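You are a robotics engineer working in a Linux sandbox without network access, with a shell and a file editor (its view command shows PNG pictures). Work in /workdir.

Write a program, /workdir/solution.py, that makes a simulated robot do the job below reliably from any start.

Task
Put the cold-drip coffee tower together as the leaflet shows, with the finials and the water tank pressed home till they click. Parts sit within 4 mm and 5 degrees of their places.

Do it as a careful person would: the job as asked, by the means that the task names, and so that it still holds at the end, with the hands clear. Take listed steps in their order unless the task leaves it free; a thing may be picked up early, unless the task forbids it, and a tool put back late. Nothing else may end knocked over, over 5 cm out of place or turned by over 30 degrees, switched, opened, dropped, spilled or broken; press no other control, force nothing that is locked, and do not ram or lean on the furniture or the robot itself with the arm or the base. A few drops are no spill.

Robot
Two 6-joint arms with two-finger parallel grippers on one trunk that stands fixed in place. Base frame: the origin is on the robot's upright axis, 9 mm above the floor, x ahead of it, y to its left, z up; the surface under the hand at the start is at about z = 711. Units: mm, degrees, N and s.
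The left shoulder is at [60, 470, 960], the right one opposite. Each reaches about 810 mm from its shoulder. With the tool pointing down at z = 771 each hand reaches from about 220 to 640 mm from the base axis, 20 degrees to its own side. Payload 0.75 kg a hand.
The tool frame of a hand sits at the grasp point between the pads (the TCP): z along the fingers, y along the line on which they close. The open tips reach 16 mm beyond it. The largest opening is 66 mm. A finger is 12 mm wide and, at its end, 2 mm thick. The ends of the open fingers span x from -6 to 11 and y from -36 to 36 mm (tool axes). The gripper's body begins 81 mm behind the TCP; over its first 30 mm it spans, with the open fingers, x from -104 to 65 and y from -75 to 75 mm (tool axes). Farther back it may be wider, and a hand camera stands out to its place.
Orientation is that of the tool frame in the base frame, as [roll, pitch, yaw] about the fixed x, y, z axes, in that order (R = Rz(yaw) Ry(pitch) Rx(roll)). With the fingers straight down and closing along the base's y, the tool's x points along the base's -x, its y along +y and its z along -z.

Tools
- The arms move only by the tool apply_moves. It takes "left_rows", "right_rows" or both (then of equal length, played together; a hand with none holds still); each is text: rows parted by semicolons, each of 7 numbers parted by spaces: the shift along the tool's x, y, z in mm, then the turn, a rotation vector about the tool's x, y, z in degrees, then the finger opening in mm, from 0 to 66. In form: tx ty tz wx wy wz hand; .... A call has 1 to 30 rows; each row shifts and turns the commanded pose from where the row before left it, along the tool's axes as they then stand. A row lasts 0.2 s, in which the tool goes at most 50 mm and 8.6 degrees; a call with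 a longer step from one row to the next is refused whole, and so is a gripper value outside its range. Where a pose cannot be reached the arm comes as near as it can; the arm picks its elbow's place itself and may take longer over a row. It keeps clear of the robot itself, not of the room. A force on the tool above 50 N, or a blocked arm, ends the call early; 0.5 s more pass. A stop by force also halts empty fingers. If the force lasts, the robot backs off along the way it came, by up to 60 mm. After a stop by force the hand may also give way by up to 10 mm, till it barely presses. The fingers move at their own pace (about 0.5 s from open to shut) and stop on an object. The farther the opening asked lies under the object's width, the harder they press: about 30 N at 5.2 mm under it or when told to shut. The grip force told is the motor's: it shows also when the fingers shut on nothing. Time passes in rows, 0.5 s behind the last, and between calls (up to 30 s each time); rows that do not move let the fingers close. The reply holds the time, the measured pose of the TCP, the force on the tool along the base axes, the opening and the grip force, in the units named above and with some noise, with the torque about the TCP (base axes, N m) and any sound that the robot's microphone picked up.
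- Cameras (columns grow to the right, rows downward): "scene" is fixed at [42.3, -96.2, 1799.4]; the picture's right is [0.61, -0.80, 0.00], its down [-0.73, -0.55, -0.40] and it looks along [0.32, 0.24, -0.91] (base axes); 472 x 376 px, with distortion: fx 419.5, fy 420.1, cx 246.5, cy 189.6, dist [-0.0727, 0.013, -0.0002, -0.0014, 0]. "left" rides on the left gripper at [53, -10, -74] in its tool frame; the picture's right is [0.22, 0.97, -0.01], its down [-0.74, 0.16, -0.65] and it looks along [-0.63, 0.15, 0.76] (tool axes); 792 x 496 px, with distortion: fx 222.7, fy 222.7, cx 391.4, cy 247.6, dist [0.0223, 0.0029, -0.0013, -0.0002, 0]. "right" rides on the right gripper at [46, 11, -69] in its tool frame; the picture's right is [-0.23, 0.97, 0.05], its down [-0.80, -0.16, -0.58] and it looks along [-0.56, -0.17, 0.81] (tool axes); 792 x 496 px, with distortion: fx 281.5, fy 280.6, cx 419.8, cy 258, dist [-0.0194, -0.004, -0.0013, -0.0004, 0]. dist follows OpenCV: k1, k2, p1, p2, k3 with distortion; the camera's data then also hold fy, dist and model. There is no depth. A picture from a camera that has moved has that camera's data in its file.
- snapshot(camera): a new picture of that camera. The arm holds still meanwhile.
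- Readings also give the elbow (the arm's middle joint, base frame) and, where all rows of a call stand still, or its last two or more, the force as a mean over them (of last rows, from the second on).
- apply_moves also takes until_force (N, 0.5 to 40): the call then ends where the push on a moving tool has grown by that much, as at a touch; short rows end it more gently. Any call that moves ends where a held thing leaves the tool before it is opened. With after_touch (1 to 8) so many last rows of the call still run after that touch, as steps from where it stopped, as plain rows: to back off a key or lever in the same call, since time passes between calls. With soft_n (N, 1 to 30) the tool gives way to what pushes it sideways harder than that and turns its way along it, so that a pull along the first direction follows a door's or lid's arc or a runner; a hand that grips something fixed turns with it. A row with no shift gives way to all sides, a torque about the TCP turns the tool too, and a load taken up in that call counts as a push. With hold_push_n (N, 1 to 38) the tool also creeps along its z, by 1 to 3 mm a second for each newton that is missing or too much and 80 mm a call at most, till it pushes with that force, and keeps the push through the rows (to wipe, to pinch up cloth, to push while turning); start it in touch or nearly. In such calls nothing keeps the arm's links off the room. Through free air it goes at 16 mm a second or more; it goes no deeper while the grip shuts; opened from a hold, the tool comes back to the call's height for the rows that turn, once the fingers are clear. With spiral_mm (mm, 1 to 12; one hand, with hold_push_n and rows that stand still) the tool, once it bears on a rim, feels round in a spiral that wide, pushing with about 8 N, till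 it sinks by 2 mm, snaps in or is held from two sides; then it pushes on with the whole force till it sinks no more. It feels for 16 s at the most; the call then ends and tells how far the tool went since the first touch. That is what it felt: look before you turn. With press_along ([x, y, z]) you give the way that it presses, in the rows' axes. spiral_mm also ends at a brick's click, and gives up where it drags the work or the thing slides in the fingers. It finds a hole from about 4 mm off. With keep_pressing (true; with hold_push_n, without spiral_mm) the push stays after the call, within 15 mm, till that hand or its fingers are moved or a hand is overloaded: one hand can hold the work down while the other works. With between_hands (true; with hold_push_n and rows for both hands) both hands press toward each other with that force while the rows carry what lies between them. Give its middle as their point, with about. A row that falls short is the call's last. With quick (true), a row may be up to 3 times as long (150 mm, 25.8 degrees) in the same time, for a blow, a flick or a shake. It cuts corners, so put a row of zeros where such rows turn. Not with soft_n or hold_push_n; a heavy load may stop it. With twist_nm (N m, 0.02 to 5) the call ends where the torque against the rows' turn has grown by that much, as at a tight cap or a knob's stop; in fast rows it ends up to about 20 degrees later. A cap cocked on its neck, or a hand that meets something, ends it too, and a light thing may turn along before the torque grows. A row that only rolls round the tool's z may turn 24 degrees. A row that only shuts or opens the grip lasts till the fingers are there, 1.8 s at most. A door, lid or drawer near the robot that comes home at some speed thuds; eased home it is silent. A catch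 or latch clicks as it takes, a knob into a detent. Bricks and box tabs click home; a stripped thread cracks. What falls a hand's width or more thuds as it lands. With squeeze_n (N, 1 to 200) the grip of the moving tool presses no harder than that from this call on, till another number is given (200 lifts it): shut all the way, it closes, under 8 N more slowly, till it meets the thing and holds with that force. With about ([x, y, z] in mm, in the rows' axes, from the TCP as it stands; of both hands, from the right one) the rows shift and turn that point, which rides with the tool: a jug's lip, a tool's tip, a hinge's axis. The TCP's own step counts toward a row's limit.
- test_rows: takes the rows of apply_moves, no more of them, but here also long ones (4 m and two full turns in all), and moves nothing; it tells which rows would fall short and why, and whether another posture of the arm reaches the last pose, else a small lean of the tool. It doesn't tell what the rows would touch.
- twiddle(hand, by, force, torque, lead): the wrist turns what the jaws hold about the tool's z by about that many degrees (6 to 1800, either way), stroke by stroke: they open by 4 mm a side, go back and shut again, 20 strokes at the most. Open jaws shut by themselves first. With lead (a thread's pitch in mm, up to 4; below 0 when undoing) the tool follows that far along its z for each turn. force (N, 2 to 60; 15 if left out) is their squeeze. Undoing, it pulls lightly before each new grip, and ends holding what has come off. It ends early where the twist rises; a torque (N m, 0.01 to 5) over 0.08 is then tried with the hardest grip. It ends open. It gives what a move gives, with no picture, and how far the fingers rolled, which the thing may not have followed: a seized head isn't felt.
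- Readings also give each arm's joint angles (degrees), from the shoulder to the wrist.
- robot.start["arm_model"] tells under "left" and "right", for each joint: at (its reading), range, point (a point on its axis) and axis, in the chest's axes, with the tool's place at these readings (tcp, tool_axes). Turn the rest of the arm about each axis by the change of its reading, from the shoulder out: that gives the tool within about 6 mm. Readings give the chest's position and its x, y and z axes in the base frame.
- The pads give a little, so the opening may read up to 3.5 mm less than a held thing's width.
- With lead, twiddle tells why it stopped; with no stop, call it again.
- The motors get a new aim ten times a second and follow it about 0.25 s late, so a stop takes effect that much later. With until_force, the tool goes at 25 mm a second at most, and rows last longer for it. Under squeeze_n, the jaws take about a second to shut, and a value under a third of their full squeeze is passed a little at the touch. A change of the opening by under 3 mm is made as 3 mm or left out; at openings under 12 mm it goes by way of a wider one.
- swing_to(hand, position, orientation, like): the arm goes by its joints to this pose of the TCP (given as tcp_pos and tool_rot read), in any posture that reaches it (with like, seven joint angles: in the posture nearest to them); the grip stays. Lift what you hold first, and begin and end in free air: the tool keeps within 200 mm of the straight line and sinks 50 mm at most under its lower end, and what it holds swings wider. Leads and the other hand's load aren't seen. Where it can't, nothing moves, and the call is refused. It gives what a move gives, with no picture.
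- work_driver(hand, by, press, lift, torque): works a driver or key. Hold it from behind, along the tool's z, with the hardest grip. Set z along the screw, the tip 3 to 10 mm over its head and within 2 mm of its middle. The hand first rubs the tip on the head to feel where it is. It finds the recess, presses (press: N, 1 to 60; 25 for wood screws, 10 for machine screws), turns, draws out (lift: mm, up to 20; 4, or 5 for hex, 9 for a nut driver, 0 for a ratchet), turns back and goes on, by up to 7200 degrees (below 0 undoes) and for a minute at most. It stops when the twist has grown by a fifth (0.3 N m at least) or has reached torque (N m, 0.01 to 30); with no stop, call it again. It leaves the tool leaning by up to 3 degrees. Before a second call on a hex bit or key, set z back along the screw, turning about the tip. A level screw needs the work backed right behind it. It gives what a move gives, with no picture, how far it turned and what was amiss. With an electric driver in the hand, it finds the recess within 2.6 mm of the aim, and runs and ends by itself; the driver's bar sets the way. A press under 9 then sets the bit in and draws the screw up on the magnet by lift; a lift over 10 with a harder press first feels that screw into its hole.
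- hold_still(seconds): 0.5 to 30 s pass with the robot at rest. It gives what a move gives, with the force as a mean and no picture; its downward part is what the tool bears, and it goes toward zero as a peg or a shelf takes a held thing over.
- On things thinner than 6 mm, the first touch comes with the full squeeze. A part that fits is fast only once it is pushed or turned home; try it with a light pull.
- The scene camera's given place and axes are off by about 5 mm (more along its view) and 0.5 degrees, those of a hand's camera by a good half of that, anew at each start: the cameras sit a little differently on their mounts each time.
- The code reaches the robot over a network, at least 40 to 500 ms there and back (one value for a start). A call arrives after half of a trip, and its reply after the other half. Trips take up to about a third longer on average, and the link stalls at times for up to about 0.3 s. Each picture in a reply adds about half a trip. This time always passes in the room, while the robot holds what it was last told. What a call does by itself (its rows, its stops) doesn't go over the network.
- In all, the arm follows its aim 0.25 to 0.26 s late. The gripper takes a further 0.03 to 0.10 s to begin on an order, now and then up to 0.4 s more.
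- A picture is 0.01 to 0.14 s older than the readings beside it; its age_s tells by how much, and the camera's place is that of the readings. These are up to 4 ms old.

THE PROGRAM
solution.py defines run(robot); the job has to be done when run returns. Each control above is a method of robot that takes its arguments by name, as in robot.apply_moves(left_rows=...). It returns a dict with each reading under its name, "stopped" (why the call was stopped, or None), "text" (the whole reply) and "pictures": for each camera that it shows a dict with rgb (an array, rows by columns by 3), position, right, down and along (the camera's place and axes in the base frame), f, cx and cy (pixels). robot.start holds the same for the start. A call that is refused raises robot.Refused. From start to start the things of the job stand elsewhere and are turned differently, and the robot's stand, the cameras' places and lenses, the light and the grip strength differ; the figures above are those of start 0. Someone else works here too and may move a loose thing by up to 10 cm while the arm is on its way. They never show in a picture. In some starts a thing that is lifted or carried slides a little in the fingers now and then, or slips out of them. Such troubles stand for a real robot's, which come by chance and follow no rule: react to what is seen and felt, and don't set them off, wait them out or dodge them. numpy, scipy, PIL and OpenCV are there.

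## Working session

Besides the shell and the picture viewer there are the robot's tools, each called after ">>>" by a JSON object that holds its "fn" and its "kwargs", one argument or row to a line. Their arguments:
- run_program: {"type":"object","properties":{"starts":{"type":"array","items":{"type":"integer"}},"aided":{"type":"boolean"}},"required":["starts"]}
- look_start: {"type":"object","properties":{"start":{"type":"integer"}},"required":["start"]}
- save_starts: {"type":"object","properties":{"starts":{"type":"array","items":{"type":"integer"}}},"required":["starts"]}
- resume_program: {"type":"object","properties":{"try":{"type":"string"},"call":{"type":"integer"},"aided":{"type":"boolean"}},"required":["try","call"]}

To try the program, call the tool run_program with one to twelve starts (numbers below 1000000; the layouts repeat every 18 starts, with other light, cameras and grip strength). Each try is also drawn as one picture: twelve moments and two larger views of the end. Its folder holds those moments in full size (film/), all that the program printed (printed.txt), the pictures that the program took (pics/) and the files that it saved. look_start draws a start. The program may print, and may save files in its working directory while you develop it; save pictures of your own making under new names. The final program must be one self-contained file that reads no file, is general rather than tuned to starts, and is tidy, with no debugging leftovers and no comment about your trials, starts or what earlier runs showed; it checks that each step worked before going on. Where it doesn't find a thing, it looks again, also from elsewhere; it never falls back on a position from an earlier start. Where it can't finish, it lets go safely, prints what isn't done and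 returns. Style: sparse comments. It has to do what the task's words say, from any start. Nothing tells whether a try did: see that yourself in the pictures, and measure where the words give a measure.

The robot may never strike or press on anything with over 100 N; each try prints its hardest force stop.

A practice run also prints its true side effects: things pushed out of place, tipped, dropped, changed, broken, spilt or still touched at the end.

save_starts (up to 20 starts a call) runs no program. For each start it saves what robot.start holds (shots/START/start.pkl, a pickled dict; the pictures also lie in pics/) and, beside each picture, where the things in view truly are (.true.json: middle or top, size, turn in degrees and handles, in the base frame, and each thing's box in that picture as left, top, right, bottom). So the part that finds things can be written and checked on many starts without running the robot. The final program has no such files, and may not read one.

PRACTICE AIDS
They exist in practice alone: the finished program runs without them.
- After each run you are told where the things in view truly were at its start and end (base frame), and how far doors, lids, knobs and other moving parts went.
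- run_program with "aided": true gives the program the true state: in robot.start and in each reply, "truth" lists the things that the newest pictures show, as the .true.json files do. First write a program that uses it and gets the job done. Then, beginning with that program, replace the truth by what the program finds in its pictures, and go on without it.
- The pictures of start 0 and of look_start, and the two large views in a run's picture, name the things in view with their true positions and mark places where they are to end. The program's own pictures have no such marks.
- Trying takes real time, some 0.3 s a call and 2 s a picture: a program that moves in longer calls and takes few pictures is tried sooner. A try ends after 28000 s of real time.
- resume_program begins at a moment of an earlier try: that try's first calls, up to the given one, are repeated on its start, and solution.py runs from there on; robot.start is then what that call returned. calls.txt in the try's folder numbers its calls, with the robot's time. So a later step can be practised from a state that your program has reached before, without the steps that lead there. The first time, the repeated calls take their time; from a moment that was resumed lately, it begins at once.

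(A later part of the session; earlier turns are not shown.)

```bash
cd /workdir && cat src/a_geom.py src/b_shapes.py
```

```text
import heapq
import itertools
from collections import namedtuple

import cv2
import numpy as np
from scipy.linalg import block_diag
from scipy.ndimage import gaussian_filter, maximum_filter
from scipy.spatial import ConvexHull
from scipy.spatial.transform import Rotation

HANDS = ("left", "right")
SHOULDER = {"left": np.array([60.0, 470.0, 960.0]), "right": np.array([60.0, -470.0, 960.0])}
UPPER_ARM, ELBOW_BEND, FOREARM, HAND_LENGTH = 305.94, np.arctan2(60, 300), 300.0, 199.7
UP = np.array([0.0, 0.0, 1.0])
DEG = np.pi / 180
WIDEST = 66.0
STILL = np.radians([0.02, 0.05, 0.05, 0.08, 0.04, 0.1])


# ---------------------------------------------------------------- geometry

def frame(rot=None, pos=(0, 0, 0)):
    out = np.eye(4)
    if rot is not None:
        out[:3, :3] = rot
    out[:3, 3] = pos
    return out


def inverse(pose):
    return frame(pose[:3, :3].T, -pose[:3, :3].T @ pose[:3, 3])


def apply(pose, points):
    return np.asarray(points, float) @ pose[:3, :3].T + pose[:3, 3]


def unapply(pose, points):
    return (points - pose[:3, 3]) @ pose[:3, :3]


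def turn(vector):
    return cv2.Rodrigues(np.asarray(vector, float))[0]


def turn_of(rot):
    return Rotation.from_matrix(rot).as_rotvec()


def rot_x(angle):
    return turn([angle, 0, 0])


def rot_y(angle):
    return turn([0, angle, 0])


def rot_z(angle):
    return turn([0, 0, angle])


def arccos(value):
    return np.arccos(max(-1.0, min(1.0, value)))


def norm(v):
    return np.sqrt(np.einsum("...i,...i", v, v))


def unit(v):
    return v / (norm(v)[..., None] + 1e-12)


def shifted(pose, by):
    return frame(pose[:3, :3], pose[:3, 3] + by)


def nudged(pose, step):
    return frame(turn(step[3:]) @ pose[:3, :3], pose[:3, 3] + step[:3])


def gap(a, b):
    return np.r_[b[:3, 3] - a[:3, 3], turn_of(b[:3, :3] @ a[:3, :3].T)]


def lever(arm):
    """Maps a small motion about one point to the same motion about that point plus arm."""
    out = np.eye(6)
    out[:3, 3:] = np.cross(arm, np.eye(3))
    return out


def between(a, b, share):
    return nudged(a, gap(a, b) * share)


def tool_rot(heading, tilt, roll=0.0):
    return rot_z(heading) @ rot_y(np.pi - tilt) @ rot_z(roll)


def bearing(v):
    return np.arctan2(v[1], v[0])


def wrap(angle, period=2 * np.pi):
    return (angle + period / 2) % period - period / 2


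def chain(side, q):
    """Tool pose, and a point and the axis of each joint."""
    waist = rot_z(q[0])
    elbow = SHOULDER[side] + waist @ rot_y(q[1] + ELBOW_BEND)[:, 2] * UPPER_ARM
    fore = waist @ rot_y(q[1] + q[2]) @ rot_z(q[3])
    wrist = elbow + fore[:, 2] * FOREARM
    rot = fore @ rot_y(q[4]) @ rot_z(q[5])
    points = np.array([SHOULDER[side], SHOULDER[side], elbow, wrist, wrist, wrist])
    axes = np.array([UP, waist[:, 1], waist[:, 1], fore[:, 2], fore[:, 1], rot[:, 2]])
    return frame(rot, wrist + rot[:, 2] * HAND_LENGTH), points, axes


def jacobian(side, q):
    pose, points, axes = chain(side, q)
    return np.vstack([np.cross(axes, pose[:3, 3] - points).T, axes.T])


def joints(side, pose, near=np.zeros(6)):
    """Joint angles for a tool pose, with the wrist flipped whichever way is nearer."""
    wrist = pose[:3, 3] - pose[:3, 2] * HAND_LENGTH - SHOULDER[side]
    span, lean = norm(wrist), np.arctan2(np.hypot(*wrist[:2]), wrist[2])
    upper = lean - arccos((UPPER_ARM ** 2 + span ** 2 - FOREARM ** 2) / (2 * UPPER_ARM * span))
    fore = lean + arccos((FOREARM ** 2 + span ** 2 - UPPER_ARM ** 2) / (2 * FOREARM * span))
    m = (rot_z(bearing(wrist)) @ rot_y(fore)).T @ pose[:3, :3]
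    q = np.array([bearing(wrist), upper - ELBOW_BEND, fore - upper + ELBOW_BEND,
                  np.arctan2(m[1, 2], m[0, 2]), arccos(m[2, 2]), np.arctan2(m[2, 1], -m[2, 0])])
    flipped = np.r_[q[:3], wrap(q[3] + np.pi), -q[4], wrap(q[5] + np.pi)]
    return min(q, flipped, key=lambda option: np.abs(option - near) @ [0, 0, 0, 3, 2, 1])


# ---------------------------------------------------------------- shapes, at the kit's nominal size

POST_CIRCLE = 62.0
CORNERS = POST_CIRCLE * np.array([[np.cos(a), np.sin(a), 0] for a in np.radians([90, 210, 330])])
SKETCH_POINTS = 48


def circle(radius, z, centre=(0, 0, 0), step=1.5):
    a = np.linspace(0, 2 * np.pi, int(np.clip(2 * np.pi * radius / step, 8, 200)), endpoint=False)
    out = np.c_[np.cos(a), np.sin(a), 0 * a]
    return centre + out * radius + z * UP, out[:, [1, 0, 2]] * [-1, 1, 0]


def segment(a, b, step=2.0):
    a, b = np.asarray(a, float), np.asarray(b, float)
    n = max(1, int(norm(b - a) / step))
    return a + np.outer((np.arange(n) + 0.5) / n, b - a), np.tile(unit(b - a), (n, 1))


def joined(curves):
    return (np.vstack([c[0] for c in curves]), np.vstack([c[1] for c in curves]),
            np.concatenate([np.full(len(c[0]), i) for i, c in enumerate(curves)]))


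def thinned(array, count):
    return array[((np.arange(count) + 0.5) * len(array) / count).astype(int)]


class Turned:
    """A solid of revolution. Its profile runs (radius, z, shows as an edge) from the foot to the top."""

    def __init__(self, profile, clear=False, holes=None):
        self.profile = np.array(profile, float)
        self.clear, self.rough = clear, 0.3 if clear else 0.15
        self.radius, self.height = self.profile[:, :2].max(0)
        self.middle, self.extent = UP * self.height / 2, np.hypot(self.radius, self.height / 2)
        self.curves = [circle(r, z) for r, z, shows in self.profile if shows]
        self.curves += [circle(*holes, corner) for corner in CORNERS if holes]
        sides = list(zip(self.profile[:-1, :2], self.profile[1:, :2]))
        self.walls = [(p, q) for p, q in sides if q[1] - p[1] > 1.5]
        rings = np.vstack([np.linspace(p, q, int(norm(q - p) / 7) + 1, endpoint=False) for p, q in sides])
        self.cloud = np.vstack([circle(r, z, step=6)[0] for r, z in rings if r > 0])
        self.sketches = None

    def edges(self, eye):
        curves = list(self.curves)
        for (r0, z0), (r1, z1) in self.walls:
            cosine = (r0 + (r1 - r0) * (eye[2] - z0) / (z1 - z0)) / (np.hypot(*eye[:2]) + 1e-6)
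            for sign in (-1, 1):
                if abs(cosine) < 0.97:
                    out = rot_z(bearing(eye) + sign * np.arccos(cosine))[:, 0]
                    curves.append(segment(out * r0 + z0 * UP, out * r1 + z1 * UP, 1.5))
                else:
                    curves.append((np.zeros((0, 3)),) * 2)
        return joined(curves)

    def sketch(self, rots, places, eye, every):
        """A few visible edge points and tangents for each of many poses."""
        if self.sketches is None:
            self.sketches = np.array([self.seen_from(self.middle + 350 * rot_y(a)[:, 2])
                                      for a in np.radians(np.arange(4, 184, 8))])
        axis = rots[:, :, 2]
        toward = unit(eye - places - axis * self.height / 2)
        cosine = (toward * axis).sum(1)
        front = unit(toward - axis * cosine[:, None])
        chosen = self.sketches[:, :, ::every][(np.arccos(cosine) / (8 * DEG)).astype(int)]
        return (chosen @ np.stack([front, np.cross(axis, front), axis], 1)[:, None]).transpose(1, 0, 2, 3)

    def rests(self):
        """Ways to rest on the table, upright first: (lean, height of the middle, turn after which it looks alike)."""
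        outline = np.vstack([self.profile[:, :2] * [sign, 1] for sign in (1, -1)]) - [0, self.height / 2]
        hull, out = ConvexHull(outline), [(0, self.height / 2, 0)]
        for ends, (nr, nz, offset) in zip(outline[hull.simplices], hull.equations):
            a, b = sorted(ends @ [nz, -nr])
            if nr > -1e-6 and nz > -0.99 and b - a > 10 and a < 4 and b > -4:
                out.append((arccos(-nz), -offset, 2 * np.pi * (nr > 0.1)))
        return out

    def seen_from(self, eye):
        points, tangents, _ = self.edges(eye)
        keep = thinned(np.flatnonzero(~self.hides(points, eye)), SKETCH_POINTS)
        return points[keep], tangents[keep]

    def hides(self, points, eye):
        (r0, z0), (dr, dz) = self.profile[:-1, :2].T, np.diff(self.profile[:, :2], axis=0).T
        d = unit(eye - points)
        pz, vz = points[:, 2:], d[:, 2:] + 1e-9
        aa, ab, bb = ((u[:, :2] * v[:, :2]).sum(1)[:, None] for u, v in ((d, d), (d, points), (points, points)))
        flat = dz == 0
        t = (z0[flat] - pz) / vz
        along = (np.sqrt(np.abs(aa * t * t + 2 * ab * t + bb)) - r0[flat]) / dr[flat]
        hit = ((t > 1.5) & (along > 0) & (along < 1)).any(1)
        r0, z0, dr, dz = r0[~flat], z0[~flat], dr[~flat], dz[~flat]
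        m, n = dr / dz * vz, r0 - 0.03 * np.sign(dz) + dr / dz * (pz - z0)
        a, b, c = aa - m * m + 1e-12, ab - m * n, bb - n * n
        disc = b * b - a * c
        for sign in (-1, 1):
            t = (sign * np.sqrt(np.abs(disc)) - b) / a
            along = (pz + t * vz - z0) / dz
            hit |= ((disc > 0) & (t > 0.8) & (along > 0) & (along < 1)).any(1)
        return hit

    def distance(self, points):
        """Roughly how far points lie outside the solid, its hollows filled."""
        r, z = norm(points[:, :2]), points[:, 2]
        return np.min([np.maximum(r - np.interp(z, (p[1], q[1]), (p[0], q[0])), np.maximum(p[1] - z, z - q[1]))
                       for p, q in self.walls], 0)


class Slab:
    """A convex polygon with a thickness, its corners rounded, with holes given as (radius, centre)."""

    clear = False

    def __init__(self, corners, height, rounding=0.0, bore=0.0, holes=(), rough=0.15):
        self.corners = np.pad(np.array(corners, float)[:, :2], ((0, 0), (0, 1)))
        self.height, self.rounding, self.bore, self.rough = height, rounding, bore, rough
        self.radius = norm(self.corners).max() + rounding
        self.middle, self.extent = UP * height / 2, np.hypot(self.radius, height / 2)
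        self.sides = np.roll(self.corners, -1, 0) - self.corners
        self.outward = unit(np.cross(self.sides, UP))
        top = self.rim(height) + [circle(r, height, centre) for r, centre in holes]
        self.curves = top + self.rim(0) + [segment(c, c + height * UP) for c in self.corners if not rounding]
        self.top = [thinned(a, SKETCH_POINTS) for a in joined(top)[:2]]
        span = np.arange(-self.radius, self.radius, max(8, self.radius / 16))
        face = np.array([(x, y, height) for x in span for y in span])
        self.cloud = np.vstack([joined(self.curves)[0][::3], face[self.outside(face) < 0]])

    def rim(self, z):
        curves = [circle(self.bore, z)] if self.bore else []
        for corner, side, before, out in zip(self.corners, self.sides, np.roll(self.sides, 1, 0), self.outward):
            start = corner + out * self.rounding + z * UP
            curves.append(segment(start, start + side))
            if self.rounding:
                points, tangents = circle(self.rounding, z, corner)
                keep = ((points - corner) @ side < 0) & ((points - corner) @ before > 0)
                curves.append((points[keep], tangents[keep]))
        return curves

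    def edges(self, eye):
        return joined(self.curves)

    def sketch(self, rots, places, eye, every):
        return [a[::every] @ rots.transpose(0, 2, 1) for a in self.top]

    def rests(self):
        return [(0, self.height / 2, 2 * np.pi / 3 if len(self.corners) == 3 else np.pi)]

    def outside(self, points):
        p = (points[..., None, :] - self.corners)[..., :2]
        along = np.clip((p * self.sides[:, :2]).sum(-1) / (self.sides ** 2).sum(1), 0, 1)
        d = norm(p - along[..., None] * self.sides[:, :2]).min(-1)
        d = np.where((p * self.outward[:, :2]).sum(-1).max(-1) < 0, -d, d) - self.rounding
        return np.maximum(d, self.bore - norm(points[..., :2])) if self.bore else d

    def hides(self, points, eye):
        d = unit(eye - points)
        t = (np.linspace(0, self.height, 4) - points[:, 2:]) / (d[:, 2:] + 1e-9)
        return ((t > 1.5) & (self.outside(points[:, None] + t[..., None] * d[:, None]) < 0)).any(1)

    def distance(self, points):
        return np.maximum(self.outside(points), np.abs(points[:, 2] - self.height / 2) - self.height / 2)


def board(length, width, height):
    return Slab(np.array([(1, 1), (-1, 1), (-1, -1), (1, -1)]) * [length / 2, width / 2], height, rough=0.6)


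def shelf(bore):
    return Slab(CORNERS, 10, 15, bore, [(4.6, corner) for corner in CORNERS])


SHAPES = {
    "base": Turned([(0, 0, 0), (82, 0, 1), (82, 22, 1), (34.4, 22, 0), (34.4, 25, 1), (31.5, 25, 1), (31.5, 22, 0),
                    (0, 22, 0)], holes=(5.9, 22)),
    "coaster": Turned([(0, 0, 0), (30, 0, 1), (30, 12, 1), (0, 12, 0)]),
    "beaker": Turned([(0, 0, 0), (28, 0, 1), (28, 72, 1), (25.5, 72, 1), (25.5, 3, 1), (0, 3, 0)], clear=True),
    "long post": Turned([(0, 0, 0), (5, 0, 1), (5, 16, 0), (10, 16, 1), (10, 120, 1), (4, 120, 1), (4, 149.5, 0),
                         (1.5, 153, 1), (0, 153, 0)]),
    "filter shelf": shelf(21.5),
    "cup": Turned([(0, 0, 0), (19.5, 0, 1), (19.5, 14, 0), (27, 14, 1), (27, 66, 1), (24, 66, 1), (24, 17, 0),
                   (0, 17, 0)], clear=True),
    "sieve": Turned([(0, 0, 0), (22.4, 0, 1), (22.4, 2, 1), (3, 2, 0), (3, 31.5, 0), (6.5, 31.5, 1), (6.5, 41.5, 1),
                     (5, 43.5, 1), (0, 43.5, 0)]),
    "spreader": Turned([(0, 0, 0), (30, 0, 1), (30, 16.8, 1), (27.5, 16.8, 1), (27.5, 9, 0), (0, 9, 0)]),
    "short post": Turned([(0, 0, 0), (10, 0, 1), (10, 87.5, 1), (4, 87.5, 1), (4, 106.5, 0), (1.5, 110, 1), (0, 110, 0)]),
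    "valve shelf": shelf(12.3),
    "finial": Turned([(0, 0, 0), (9, 0, 1), (9, 15, 0), (7.5, 17.5, 1), (0, 18, 0)]),
    "valve": Turned([(0, 0, 0), (2, 0, 1), (4, 7, 0), (4, 16, 0), (11.3, 17, 1), (11.3, 26, 0), (16.8, 26, 1),
                     (16.8, 35.6, 1), (16.8, 41.5, 1), (16.8, 48, 1), (9.6, 48, 1), (9, 34, 0), (0, 34, 0)]),
    "tank": Turned([(0, 0, 0), (8.3, 0, 1), (8.3, 14.5, 0), (11, 14.5, 0), (28, 30.5, 1), (28, 91, 1), (25.5, 91, 1),
                    (25.5, 31, 0), (0, 15, 0)], clear=True),
    "lid": Turned([(0, 0, 0), (24, 0, 0), (24, 5, 0), (30, 5, 1), (30, 10, 1), (4.7, 10, 0), (4.7, 16, 0), (8, 16, 1),
                   (8, 25.3, 1), (5.8, 28, 1), (0, 28, 0)]),
}
FIXTURES = {"long rack": (152, 40, 24), "short rack": (152, 40, 10), "stand": (130, 46, 33), "leaflet": (300, 420, 2)}


class Convex:
    def __init__(self, corners):
        self.corners = np.array(corners, float)
        self.planes = np.unique(ConvexHull(self.corners).equations.round(3), axis=0)
        self.middle = (self.corners.min(0) + self.corners.max(0)) / 2
        self.extent = norm(self.corners - self.middle).max()
        self.cloud = np.vstack([self.corners] + [segment(a, b, 20)[0] for a, b in itertools.combinations(self.corners, 2)])

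    def distance(self, points):
        return (points @ self.planes[:, :3].T + self.planes[:, 3]).max(-1)

    def depth(self, eye, rays, margin):
        rate = rays @ self.planes[:, :3].T + 1e-9
        t = (margin - self.planes[:, :3] @ eye - self.planes[:, 3]) / rate
        enter = np.where(rate < 0, t, 0).max(-1).clip(0)
        return np.where(enter < np.where(rate > 0, t, np.inf).min(-1), enter, 1e4)


def block(x, y, z):
    return Convex(list(itertools.product(x, y, z)))


# The finger on the tool's +y side, with the grip shut.
FINGER = [Convex([(4, 0.5, 17), (-5, -0.3, 15), (4, 2, 17), (-5, 2, 15), (15, 6, -38), (15, 24, -37),
                  (-30, 7, -53), (-24, 24, -37), (-30, 26, -53)]),
          Convex([(x, y, z) for y in (7, 27) for x, z in
                  ((15, -39), (22, -47), (23, -53), (18, -59), (-28, -59), (-30, -53))]),
          block((-23, 15), (8, 27), (-58, -90))]
PALM = [block((-28, 28), (-77, 77), (-111, -80)), block((20, 68), (-32, 32), (-102, -68)),
        block((-128, -20), (-25, 25), (-152, -100)), block((-42, 38), (-40, 40), (-228, -108))]
LINK = block((-28, 28), (-35, 35), (-30, 325))
PLATE = block((-300, 170), (-600, 600), (700, 833))


def hand_solids(tool, opening):
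    jaws = [tool @ frame(np.diag([1, sign, 1]), [0, sign * opening / 2, 0]) for sign in (1, -1)]
    return [(solid, jaw) for jaw in jaws for solid in FINGER] + [(solid, tool) for solid in PALM]


def link_solids(side, q):
    _, points, _ = chain(side, q)
    return [(LINK, frame(rot_z(q[0]) @ rot_y(q[1] + bend), start)) for start, bend in
            ((points[1], ELBOW_BEND), (points[2], q[2]))]
```

```bash
cd /workdir && cat src/c_view.py src/d_arm.py
```

```text
# ---------------------------------------------------------------- pictures

TONES = np.array([[0.58, 0.58, 0.58], [1.0, -1.0, 0], [0.58, 0.58, -1.16]], np.float32)


def camera_pose(picture):
    u, _, v = np.linalg.svd(np.array([picture["right"], picture["down"], picture["along"]]).T)
    return frame(u @ v, picture["position"])


def sample(image, uv, method=cv2.INTER_LINEAR):
    flat = uv.reshape(-1, 2).astype(np.float32)
    flat = np.vstack([flat, np.zeros((-len(flat) % 1024 or 1024, 2), np.float32)]).reshape(-1, 1024, 2)
    out = cv2.remap(image, flat, None, method, borderMode=cv2.BORDER_REPLICATE).reshape(-1, *image.shape[2:])
    return out[:uv.size // 2].reshape(uv.shape[:-1] + image.shape[2:])


class View:
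    """One picture from a hand camera, its lens and its edges."""

    def __init__(self, side, picture, postures):
        self.side, self.postures = side, postures
        self.pose = camera_pose(picture)
        self.slack = np.zeros(6)
        self.rgb = np.ascontiguousarray(picture["rgb"], np.uint8)
        self.size = np.array(self.rgb.shape[1::-1])
        self.focal = np.array([picture["f"], picture.get("fy", picture["f"])])
        self.centre = np.array([picture["cx"], picture["cy"]])
        self.dist = np.array(picture.get("dist", np.zeros(5)), float)
        self.lens = np.r_[self.focal, self.centre, self.dist, 1.3 * norm(self.size / 2 / self.focal) ** 2].tolist()
        self.robot_depth = None
        self.claimed = np.zeros(self.rgb.shape[:2], np.uint8)
        self.noise, thin = self.thin_edges()
        self.fields = {0: thin}

    @property
    def eye(self):
        return self.pose[:3, 3]

    def project(self, points):
        back = inverse(self.pose).astype(points.dtype)
        x, y, z = back[:3, :3] @ points.reshape(-1, 3).T + back[:3, 3:]
        z = np.maximum(z, 1e-3)
        x, y = (x / z).clip(-2.6, 2.6), (y / z).clip(-1.8, 1.8)
        fx, fy, cx, cy, k1, k2, p1, p2, k3, rim = self.lens
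        r2 = x * x + y * y
        limited = np.minimum(r2, rim)
        k = 1 + limited * (k1 + limited * (k2 + limited * k3)) + 2 * (p1 * y + p2 * x)
        return np.stack([(x * k + p2 * r2) * fx + cx, (y * k + p1 * r2) * fy + cy], -1).reshape(*points.shape[:-1], 2)

    def rays(self, step):
        grid = np.dstack(np.meshgrid(*(np.arange(0.0, n + step, step) for n in self.size)))
        flat = cv2.undistortPoints(((grid - self.centre) / self.focal).reshape(-1, 1, 2), np.eye(3), self.dist)
        return unit(np.dstack([flat.reshape(grid.shape), np.ones(grid.shape[:2])])) @ self.pose[:3, :3].T

    def shows(self, points, uv):
        return norm(points - self.eye.astype(points.dtype)) < sample(self.robot_depth, uv / 4, cv2.INTER_NEAREST)

    def unclaimed(self, uv):
        return sample(self.claimed, uv, cv2.INTER_NEAREST) == 0

    def busy(self):
        """At a quarter of the picture's size, where there are clear edges that nothing has claimed."""
        strong = cv2.inRange(self.fields[0], (78, 78), (178, 178)) == self.claimed
        return cv2.dilate(strong.astype(np.uint8), np.ones((5, 5), np.uint8))[::4, ::4].astype(np.float32)

    def normals(self, points, tangents, uv):
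        along = unit(self.project(points + 0.2 * tangents) - uv)
        return np.stack([along[..., 1], -along[..., 0]], -1)

    def thin_edges(self):
        """The picture's grain, and its edges as (cos, sin) of twice their normal's angle."""
        image = cv2.GaussianBlur(cv2.transform(16 * np.sqrt(self.rgb + np.float32(12)), TONES), (0, 0), 0.7)
        gx, gy = (cv2.Scharr(image, -1, *d, scale=1 / 32) for d in ((1, 0), (0, 1)))
        xx, yy, xy = (cv2.transform(a * b, np.ones((1, 3))) for a, b in ((gx, gx), (gy, gy), (gx, gy)))
        lit = image[..., 0] >= np.median(image[::4, ::4, 0])
        noise = max(0.6, np.sqrt(np.percentile((xx + yy)[lit][::7], 35)))
        field = cv2.GaussianBlur(np.dstack([xx - yy, 2 * xy]), (0, 0), 0.6) / np.float32(noise ** 2)
        power, angle = cv2.cartToPolar(field[..., 0], field[..., 1])
        grid = np.dstack(np.meshgrid(*(np.arange(n, dtype=np.float32) for n in self.size)))
        step = np.dstack([np.cos(angle / 2), np.sin(angle / 2)])
        ridge = (power >= sample(power, grid + step)) & (power >= sample(power, grid - step))
        return noise, (128.5 + 127 * field * (ridge / (power + 12))[..., None]).astype(np.uint8)

    def support(self, uv, normals, blur):
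        """From -1 to 1: how well edges within about blur pixels agree with these normals."""
        if blur not in self.fields:
            field = cv2.GaussianBlur(self.fields[0] - np.float32(128), (0, 0), blur) * (2.5 * blur)
            size = cv2.magnitude(field[..., 0], field[..., 1]) / 127
            self.fields[blur] = (128.5 + field / np.maximum(1, size)[..., None]).astype(np.uint8)
        field = (sample(self.fields[blur], uv) - np.float32(128)) / 127
        nx, ny = normals[..., 0], normals[..., 1]
        return field[..., 0] * (nx * nx - ny * ny) + field[..., 1] * 2 * nx * ny

    def crossings(self, uv, normals, reach, keep=4):
        """Offsets and strengths of the edges that cross each normal."""
        offsets = np.arange(-reach - 1.25, reach + 1.3, 0.5)
        tangents = normals[:, ::-1] * [1, -1]
        at = (uv[:, None, None] + offsets[:, None, None] * normals[:, None, None]
              + np.array([-1.8, -0.6, 0.6, 1.8])[:, None] * tangents[:, None, None])
        strip = sample(cv2.GaussianBlur(self.rgb.astype(np.float32), (0, 0), 0.6), at) @ TONES.T
        profile = strip.mean(2)
        across = norm(profile[:, 3:] - profile[:, :-3]) / 1.5
        along = norm(strip[:, 2:-3, 3] - strip[:, 2:-3, 0]) / 3.6
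        gain = 8 / np.sqrt(profile[:, 2:-3, 0] / 1.74 + 12) / self.noise
        a, b, c = across[:, :-2], across[:, 1:-1], across[:, 2:]
        strength = b * gain
        strength *= (b > a) & (b >= c) & (strength > 1.6) & (along * gain < 0.35 * strength + 0.7)
        place = offsets[2:-3] + 0.25 + 0.25 * (a - c) / np.minimum(a - 2 * b + c, -1e-6) * (strength > 0)
        best = np.argsort(-np.minimum(strength, 6) / (2 + np.abs(place)), axis=1)[:, :keep]
        return np.take_along_axis(place, best, 1), np.take_along_axis(strength, best, 1)


# ---------------------------------------------------------------- arms

class Arm:
    """Drives one soft arm in joint angles, leading each joint by the lag that its friction causes."""

    def __init__(self, robot, side):
        self.robot, self.side = robot, side
        self.signs = np.array([-1, 1, 1, -1, 1, -1]) if side == "left" else np.ones(6)
        self.heard = ""
        self.read(robot.start)
        self.aim = self.q.copy()
        self.opening = min(self.width, WIDEST)
        self.mount = inverse(self.pose) @ camera_pose(robot.start["pictures"][side])
        self.way = np.zeros(6)

    def read(self, reply):
        side = self.side
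        self.pose = frame(Rotation.from_euler("xyz", reply[side + "_tool_rot"], degrees=True).as_matrix(),
                          reply[side + "_tcp_pos"])
        self.q = np.delete(reply[side + "_joint angles"], 2) * self.signs * DEG
        self.q = self.joints_at(self.pose)
        self.width = reply[side + "_grip_width"]
        self.force = np.array(reply[side + "_force"])
        self.stopped = reply.get("stopped")
        self.heard += reply.get("text", "").lower()

    def joints_at(self, pose):
        """The joint readings are coarse; the pose refines them."""
        weight = np.array([1, 1, 1, 60, 60, 60])
        j = jacobian(self.side, self.q) * weight[:, None]
        miss = gap(chain(self.side, self.q)[0], pose) * weight
        return self.q + np.linalg.solve(j.T @ j + 100 * np.eye(6), j.T @ miss)

    def lag(self, q, way):
        """How far each joint rests from its aim after turning down (way -1) or up (way 1)."""
        pose, points, _ = chain(self.side, q)
        out = (np.array([points[2], points[3], pose[:3, 3]]) - points[0]) @ rot_z(q[0])[:, 0]
        load = out @ [0.0079, 0.0086, 0.0028]
        sag = np.array([0, 0.16 + 0.185 * load, 0.36, 0, 0.02 + (out[2] - out[1]) / 900, 0])
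        return (sag - way * np.array([0.09, 0.55 + 0.085 * load, 0.36, 0.07, 0.14, 0.07])) * DEG

    def swing(self, q):
        self.way = np.where(np.abs(q - self.q) > 0.3 * DEG, np.sign(q - self.q), 0)
        aim = q - self.lag(q, self.way)
        pose = chain(self.side, aim)[0]
        self.read(self.robot.swing_to(
            hand=self.side, position=pose[:3, 3].tolist(),
            orientation=Rotation.from_matrix(pose[:3, :3]).as_euler("xyz", degrees=True).tolist(),
            like=np.insert(aim * self.signs / DEG, 2, 0).tolist()))
        self.aim = aim

    def play(self, aims, **options):
        for first in range(0, len(aims), 30):
            rows = []
            for aim in aims[first:first + 30]:
                step = inverse(chain(self.side, self.aim)[0]) @ chain(self.side, aim)[0]
                rows.append(" ".join("%.4f" % v for v in (*step[:3, 3], *turn_of(step[:3, :3]) / DEG, self.opening)))
                self.aim = aim
            self.read(self.robot.apply_moves(**{self.side + "_rows": ";".join(rows)}, **options))
            if self.stopped:
                self.aim = self.q - self.lag(self.q, 0)
                return

    def follow(self, path, keep=0.0):
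        """Goes through joint angles, one row each. Each row keeps a share of the lag that the model doesn't explain."""
        here, aims = self.q, []
        unexplained = self.q - self.aim - self.lag(self.q, self.way)
        for q, ahead in zip(path, path[1:] + path[-1:]):
            self.way = np.where(np.abs(ahead - here) > STILL, np.sign(ahead - here), self.way)
            here = np.where(np.abs(q - here) > STILL, q, here)
            unexplained = unexplained * keep
            aims.append(here - self.lag(here, self.way) - unexplained)
        self.play(aims + aims[-1:])

    def creep(self, step):
        """A small joint step, slow enough for the arm not to tremble."""
        step = step * (np.abs(step) > STILL)
        way = np.where(step, np.sign(step), self.way)
        aim = self.aim + step + self.lag(self.q, self.way) - self.lag(self.q + step, way)
        move = gap(chain(self.side, self.aim)[0], chain(self.side, aim)[0])
        count = int(max(norm(move[:3]) / 2, norm(move[3:]) / (0.085 * DEG))) + 1
        self.way = way
        self.play(list(np.linspace(self.aim, aim, count + 1)[1:]))

    def grip(self, opening, **options):
        self.opening = float(np.clip(opening, 0, WIDEST))
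        self.play([self.aim] * 2, **options)

    def rest(self, seconds=0.5):
        self.read(self.robot.hold_still(seconds=seconds))
```

```bash
cd /workdir && cat src/e_world.py
```

```text
# ---------------------------------------------------------------- what is where

SCALE, TABLE = 0, 1
ARM_STATES = {"left": np.arange(2, 19), "right": np.arange(19, 36)}
# Joint offsets, shift and tilt of the arm's foot, shift and turn of its camera.
ARM_DOUBT = np.r_[np.radians([0.8, 0.5, 0.5, 2.5, 1.3, 2.7]), 4, 3, 1.5, [0.3 * DEG] * 2, 3, 3, 3, [0.2 * DEG] * 3]
VIEW_DOUBT = np.r_[[0.2] * 3, [0.07 * DEG] * 3]


def doubt(shift, rise, tilt, spin):
    return np.array([shift, shift, rise, tilt * DEG, tilt * DEG, spin * DEG])


class Thing:
    """A part or fixture. Its states are small motions from its anchor, which rides with the hand that holds it."""

    def __init__(self, kind, shape, index):
        self.kind, self.shape, self.index = kind, shape, index
        self.anchor, self.hand, self.built = np.eye(4), None, False


class Outline:
    """The edge points that a view should show, and how they move with the world's states."""

    def __init__(self, world, view, things, spacing=4):
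        world.aim(view)
        self.view = view
        poses = {thing: world.pose(thing, view.postures) for thing in world.things}
        parts = [self.trace(thing, poses[thing], world.scale, spacing) for thing in things]
        points, tangents, curve = (np.concatenate(column) for column in zip(*parts))
        owner = np.repeat(np.arange(len(things)), [len(part[0]) for part in parts])
        seen = ~world.hidden(points, view.eye, poses)
        points, tangents, self.owner = points[seen], tangents[seen], owner[seen]
        self.uv = view.project(points)
        self.normals = view.normals(points, tangents, self.uv)
        slope = (view.project(points[:, None] + 0.05 * np.eye(3)) - self.uv[:, None]).transpose(0, 2, 1) / 0.05
        wrench = np.dstack([slope, np.cross(points[:, None], slope)])
        camera = world.camera_motion(view)
        self.motion = np.zeros((len(points), 2, len(world.x) + 6))
        for i in np.unique(self.owner):
            rows, thing = self.owner == i, things[i]
            self.motion[rows, :, :-6] = wrench[rows] @ (world.thing_motion(thing, view.postures) - camera)
            self.motion[rows, :, SCALE] = (slope[rows] * (points[rows] - poses[thing][:3, 3])[:, None]).sum(2) / world.scale
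            if thing.hand != view.side:
                self.motion[rows, :, -6:] = -wrench[rows] @ lever(-view.eye)
        _, group, count = np.unique(self.owner * 100 + curve[seen], return_inverse=True, return_counts=True)
        pixels = norm((slope * self.normals[..., None]).sum(1))
        rough = np.array([thing.shape.rough for thing in things])[self.owner]
        self.weight = 1 / ((0.4 ** 2 + (rough * pixels) ** 2) * (1 + count[group] / 12))

    def trace(self, thing, pose, scale, spacing):
        points, tangents, curve = thing.shape.edges(unapply(pose, self.view.eye) / scale)
        points = apply(pose, points * scale)
        uv = self.view.project(points)
        length = np.cumsum(np.r_[0, spacing, np.minimum(norm(np.diff(uv, axis=0)), spacing)])
        keep = (np.diff(length // spacing) > 0) & self.view.shows(points, uv)
        return points[keep], tangents[keep] @ pose[:3, :3].T, curve[keep]

    def measure(self, reach):
        self.offsets, self.strengths = self.view.crossings(self.uv, self.normals, reach)
        rows = (self.motion * self.normals[..., None]).sum(1)
        self.columns = np.flatnonzero(rows[:, :-6].any(0))
        self.rows, self.motion = np.c_[rows[:, self.columns], rows[:, -6:]], None

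    def match(self, step, gate):
        """Each point's distance to its likeliest edge, and how much to trust it."""
        miss = self.offsets - (self.rows @ step)[:, None]
        best = (np.minimum(self.strengths, 10) ** 0.7 * np.exp(-0.5 * (miss / gate) ** 2)).argmax(1)[:, None]
        miss, strength = (np.take_along_axis(a, best, 1)[:, 0] for a in (miss, self.strengths))
        return miss, strength ** 2 / (strength ** 2 + 9) / (1 + (1.3 * miss / gate) ** 2) ** 2


class World:
    """One Gaussian belief over the kit's scale, the table, the arms' errors and every thing's pose."""

    def __init__(self, arms):
        self.arms, self.things = arms, []
        self.mean = np.r_[1.01, 719, np.zeros(34)]
        self.cov = np.diag(np.r_[0.05, 8, ARM_DOUBT, ARM_DOUBT] ** 2)
        self.x, self.posterior = self.mean.copy(), self.cov

    @property
    def scale(self):
        return self.x[SCALE]

    @property
    def table(self):
        return self.x[TABLE]

    def all(self, kind):
        return [thing for thing in self.things if thing.kind == kind]

    def postures(self):
        return {side: arm.q for side, arm in self.arms.items()}

    def shape(self, kind):
        return SHAPES.get(kind) or board(*np.divide(FIXTURES[kind], self.scale))

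    def add(self, kind):
        self.things.append(Thing(kind, self.shape(kind), len(self.x) + np.arange(6)))
        self.mean, self.x, self.cov = (np.pad(a, (0, 6)) for a in (self.mean, self.x, self.cov))
        return self.things[-1]

    def put(self, thing, pose, sigmas, hand=None, on=None):
        """Forgets where a thing was. It now is about at pose: in a hand, on another thing or on the table."""
        thing.anchor, thing.hand = pose, hand
        tie = np.zeros((6, len(self.x)))
        if on:
            arm = pose[:3, 3] - self.pose(on)[:3, 3]
            tie[:, on.index], tie[:3, SCALE] = lever(arm), arm / self.scale
        elif not hand:
            tie[2, [SCALE, TABLE]] = (pose[2, 3] - self.table) / self.scale, 1
        i, shared = thing.index, tie @ self.cov
        self.x[i], self.mean[i] = 0, tie @ (self.mean - self.x)
        self.cov[i], self.cov[:, i] = shared, shared.T
        self.cov[np.ix_(i, i)] = shared @ tie.T + np.diag(sigmas ** 2)

    def loosen(self, index, sigmas):
        self.cov[index, index] += np.square(sigmas)

    def commit(self):
        self.mean, self.cov = self.x.copy(), self.posterior

    def revert(self):
        self.x = self.mean.copy()

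    def footing(self, side):
        errors = self.x[ARM_STATES[side]]
        return frame(turn([*errors[9:11], 0]), SHOULDER[side] + errors[6:9]) @ frame(None, -SHOULDER[side])

    def tool(self, side, q=None):
        q = self.arms[side].q if q is None else q
        return self.footing(side) @ chain(side, q + self.x[ARM_STATES[side][:6]])[0]

    def joints(self, side, pose, near=np.zeros(6)):
        return joints(side, inverse(self.footing(side)) @ pose, near) - self.x[ARM_STATES[side][:6]]

    def mount(self, side):
        return nudged(self.arms[side].mount, self.x[ARM_STATES[side][11:]])

    def local(self, thing):
        return nudged(thing.anchor, self.x[thing.index])

    def pose(self, thing, postures=None):
        if thing.hand:
            return self.tool(thing.hand, (postures or self.postures())[thing.hand]) @ self.local(thing)
        return self.local(thing)

    def aim(self, view):
        view.pose = nudged(self.tool(view.side, view.postures[view.side]) @ self.mount(view.side), view.slack)

    def tool_motion(self, side, q):
        """The tool's twist about the base origin for a unit change of each state."""
        out, i = np.zeros((6, len(self.x))), ARM_STATES[side]
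        _, points, axes = chain(side, q + self.x[i[:6]])
        out[:, i[:6]] = np.vstack([np.cross(points, axes).T, axes.T])
        out[:, i[6:11]] = lever(-SHOULDER[side])[:, :5]
        return out

    def rider_motion(self, side, q, local, index):
        tool, out = self.tool(side, q), self.tool_motion(side, q)
        out[:, index] = lever(-apply(tool, local[:3, 3])) @ np.kron(np.eye(2), tool[:3, :3])
        return out

    def camera_motion(self, view):
        side = view.side
        return self.rider_motion(side, view.postures[side], self.mount(side), ARM_STATES[side][11:])

    def thing_motion(self, thing, postures):
        if thing.hand:
            return self.rider_motion(thing.hand, postures[thing.hand], self.local(thing), thing.index)
        out = np.zeros((6, len(self.x)))
        out[:, thing.index] = lever(-self.local(thing)[:3, 3])
        return out

    def hidden(self, points, eye, poses):
        out, rays = np.zeros(len(points), bool), unit(points - eye)
        for thing, pose in poses.items():
            shape = thing.shape
            middle = apply(pose, shape.middle * self.scale) - eye
            near = ~out & ((rays @ middle).clip(0) ** 2 >= middle @ middle - (shape.extent * self.scale) ** 2)
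            if near.any() and not shape.clear:
                out[near] = shape.hides(unapply(pose, points[near]) / self.scale, unapply(pose, eye) / self.scale)
        return out

    def view(self, side, picture):
        arm, postures = self.arms[side], self.postures()
        postures[side] = arm.joints_at(camera_pose(picture) @ inverse(arm.mount))
        view = View(side, picture, postures)
        self.aim(view)
        rays = view.rays(4)
        margin = 2 + np.sqrt(np.diag(self.cov)[ARM_STATES[side][11:14]].mean())
        depth = PLATE.depth(view.eye, rays, 4)
        for hand, q in postures.items():
            solids = hand_solids(self.tool(hand, q), self.arms[hand].width)
            for solid, pose in solids[:2 * len(FINGER)] if hand == side else solids + link_solids(hand, q):
                depth = np.minimum(depth, solid.depth(unapply(pose, view.eye), rays @ pose[:3, :3], margin))
        view.robot_depth = np.pad(depth[2:-2, 2:-2], 2).astype(np.float32)
        return view

    def search(self, views, things, rng):
        """Moves the states, within their doubt, to where the things' outlines lie on edges."""
        outlines = [o for o in (Outline(self, view, things, 6) for view in views) if len(o.uv)]
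        if not outlines:
            return
        root = np.linalg.cholesky(self.cov)
        spread = [o.motion[..., :-6] @ root for o in outlines]
        count = sum(len(s) for s in spread)
        _, size, ways = np.linalg.svd(np.vstack(spread).reshape(2 * count, -1), full_matrices=False)
        size, ways = size[:7] / np.sqrt(count) + 1e-6, ways[:7]
        best = np.zeros((1, len(ways)))
        for blur, scatter, tries in ((5, np.inf, 3000), (3, 4, 1000), (3, 2, 600), (1.5, 1.2, 600), (1.5, 0.6, 300)):
            if blur > max(1.5, size[0]):
                continue
            step = 1.3 if len(best) == 1 else np.minimum(0.8, scatter / size)
            guesses = np.vstack([best, np.resize(best, (tries, len(ways))) + rng.normal(size=(tries, len(ways))) * step])
            score = sum(o.view.support(o.uv + np.tensordot(guesses, s @ ways.T, (1, 2)), o.normals, blur).sum(1)
                        for o, s in zip(outlines, spread)) / count - 0.003 * (guesses ** 2).sum(1)
            best = guesses[np.argsort(-score)[:20]]
        self.x = self.x + root @ (best[0] @ ways)

    def fit(self, views, things, gates=(2.5, 1.5, 1.0)):
        """Fits all states to the edges. Tells for each thing how much of its outline matched, of how many points."""
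        n = len(self.x)
        prior = block_diag(np.linalg.inv(self.cov), *[np.diag(VIEW_DOUBT ** -2)] * len(views))
        for gate in gates:
            outlines = []
            for k, view in enumerate(views):
                outline = Outline(self, view, things)
                if len(outline.uv):
                    outline.measure(2 * gate + 1)
                    outlines.append((outline, np.r_[outline.columns, n + 6 * k + np.arange(6)]))
            so_far = np.concatenate([self.x - self.mean] + [view.slack for view in views])
            step = np.zeros(len(so_far))
            for _ in range(5):
                info, pull = prior.copy(), -prior @ (so_far + step)
                matched, count = np.zeros((2, len(things)))
                for outline, i in outlines:
                    miss, trust = outline.match(step[i], gate)
                    weighted = outline.rows.T * trust * outline.weight
                    info[np.ix_(i, i)] += weighted @ outline.rows
                    pull[i] += weighted @ miss
                    matched += np.bincount(outline.owner, trust, len(things))
                    count += np.bincount(outline.owner, None, len(things))
                step += np.linalg.solve(info, pull)
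            self.x = self.x + step[:n]
            for view, change in zip(views, step[n:].reshape(-1, 6)):
                view.slack = view.slack + change
                self.aim(view)
        cov = np.linalg.inv(info)[:n, :n]
        self.posterior = (cov + cov.T) / 2
        return {thing: (m / max(c, 1), c) for thing, m, c in zip(things, matched, count)}
```

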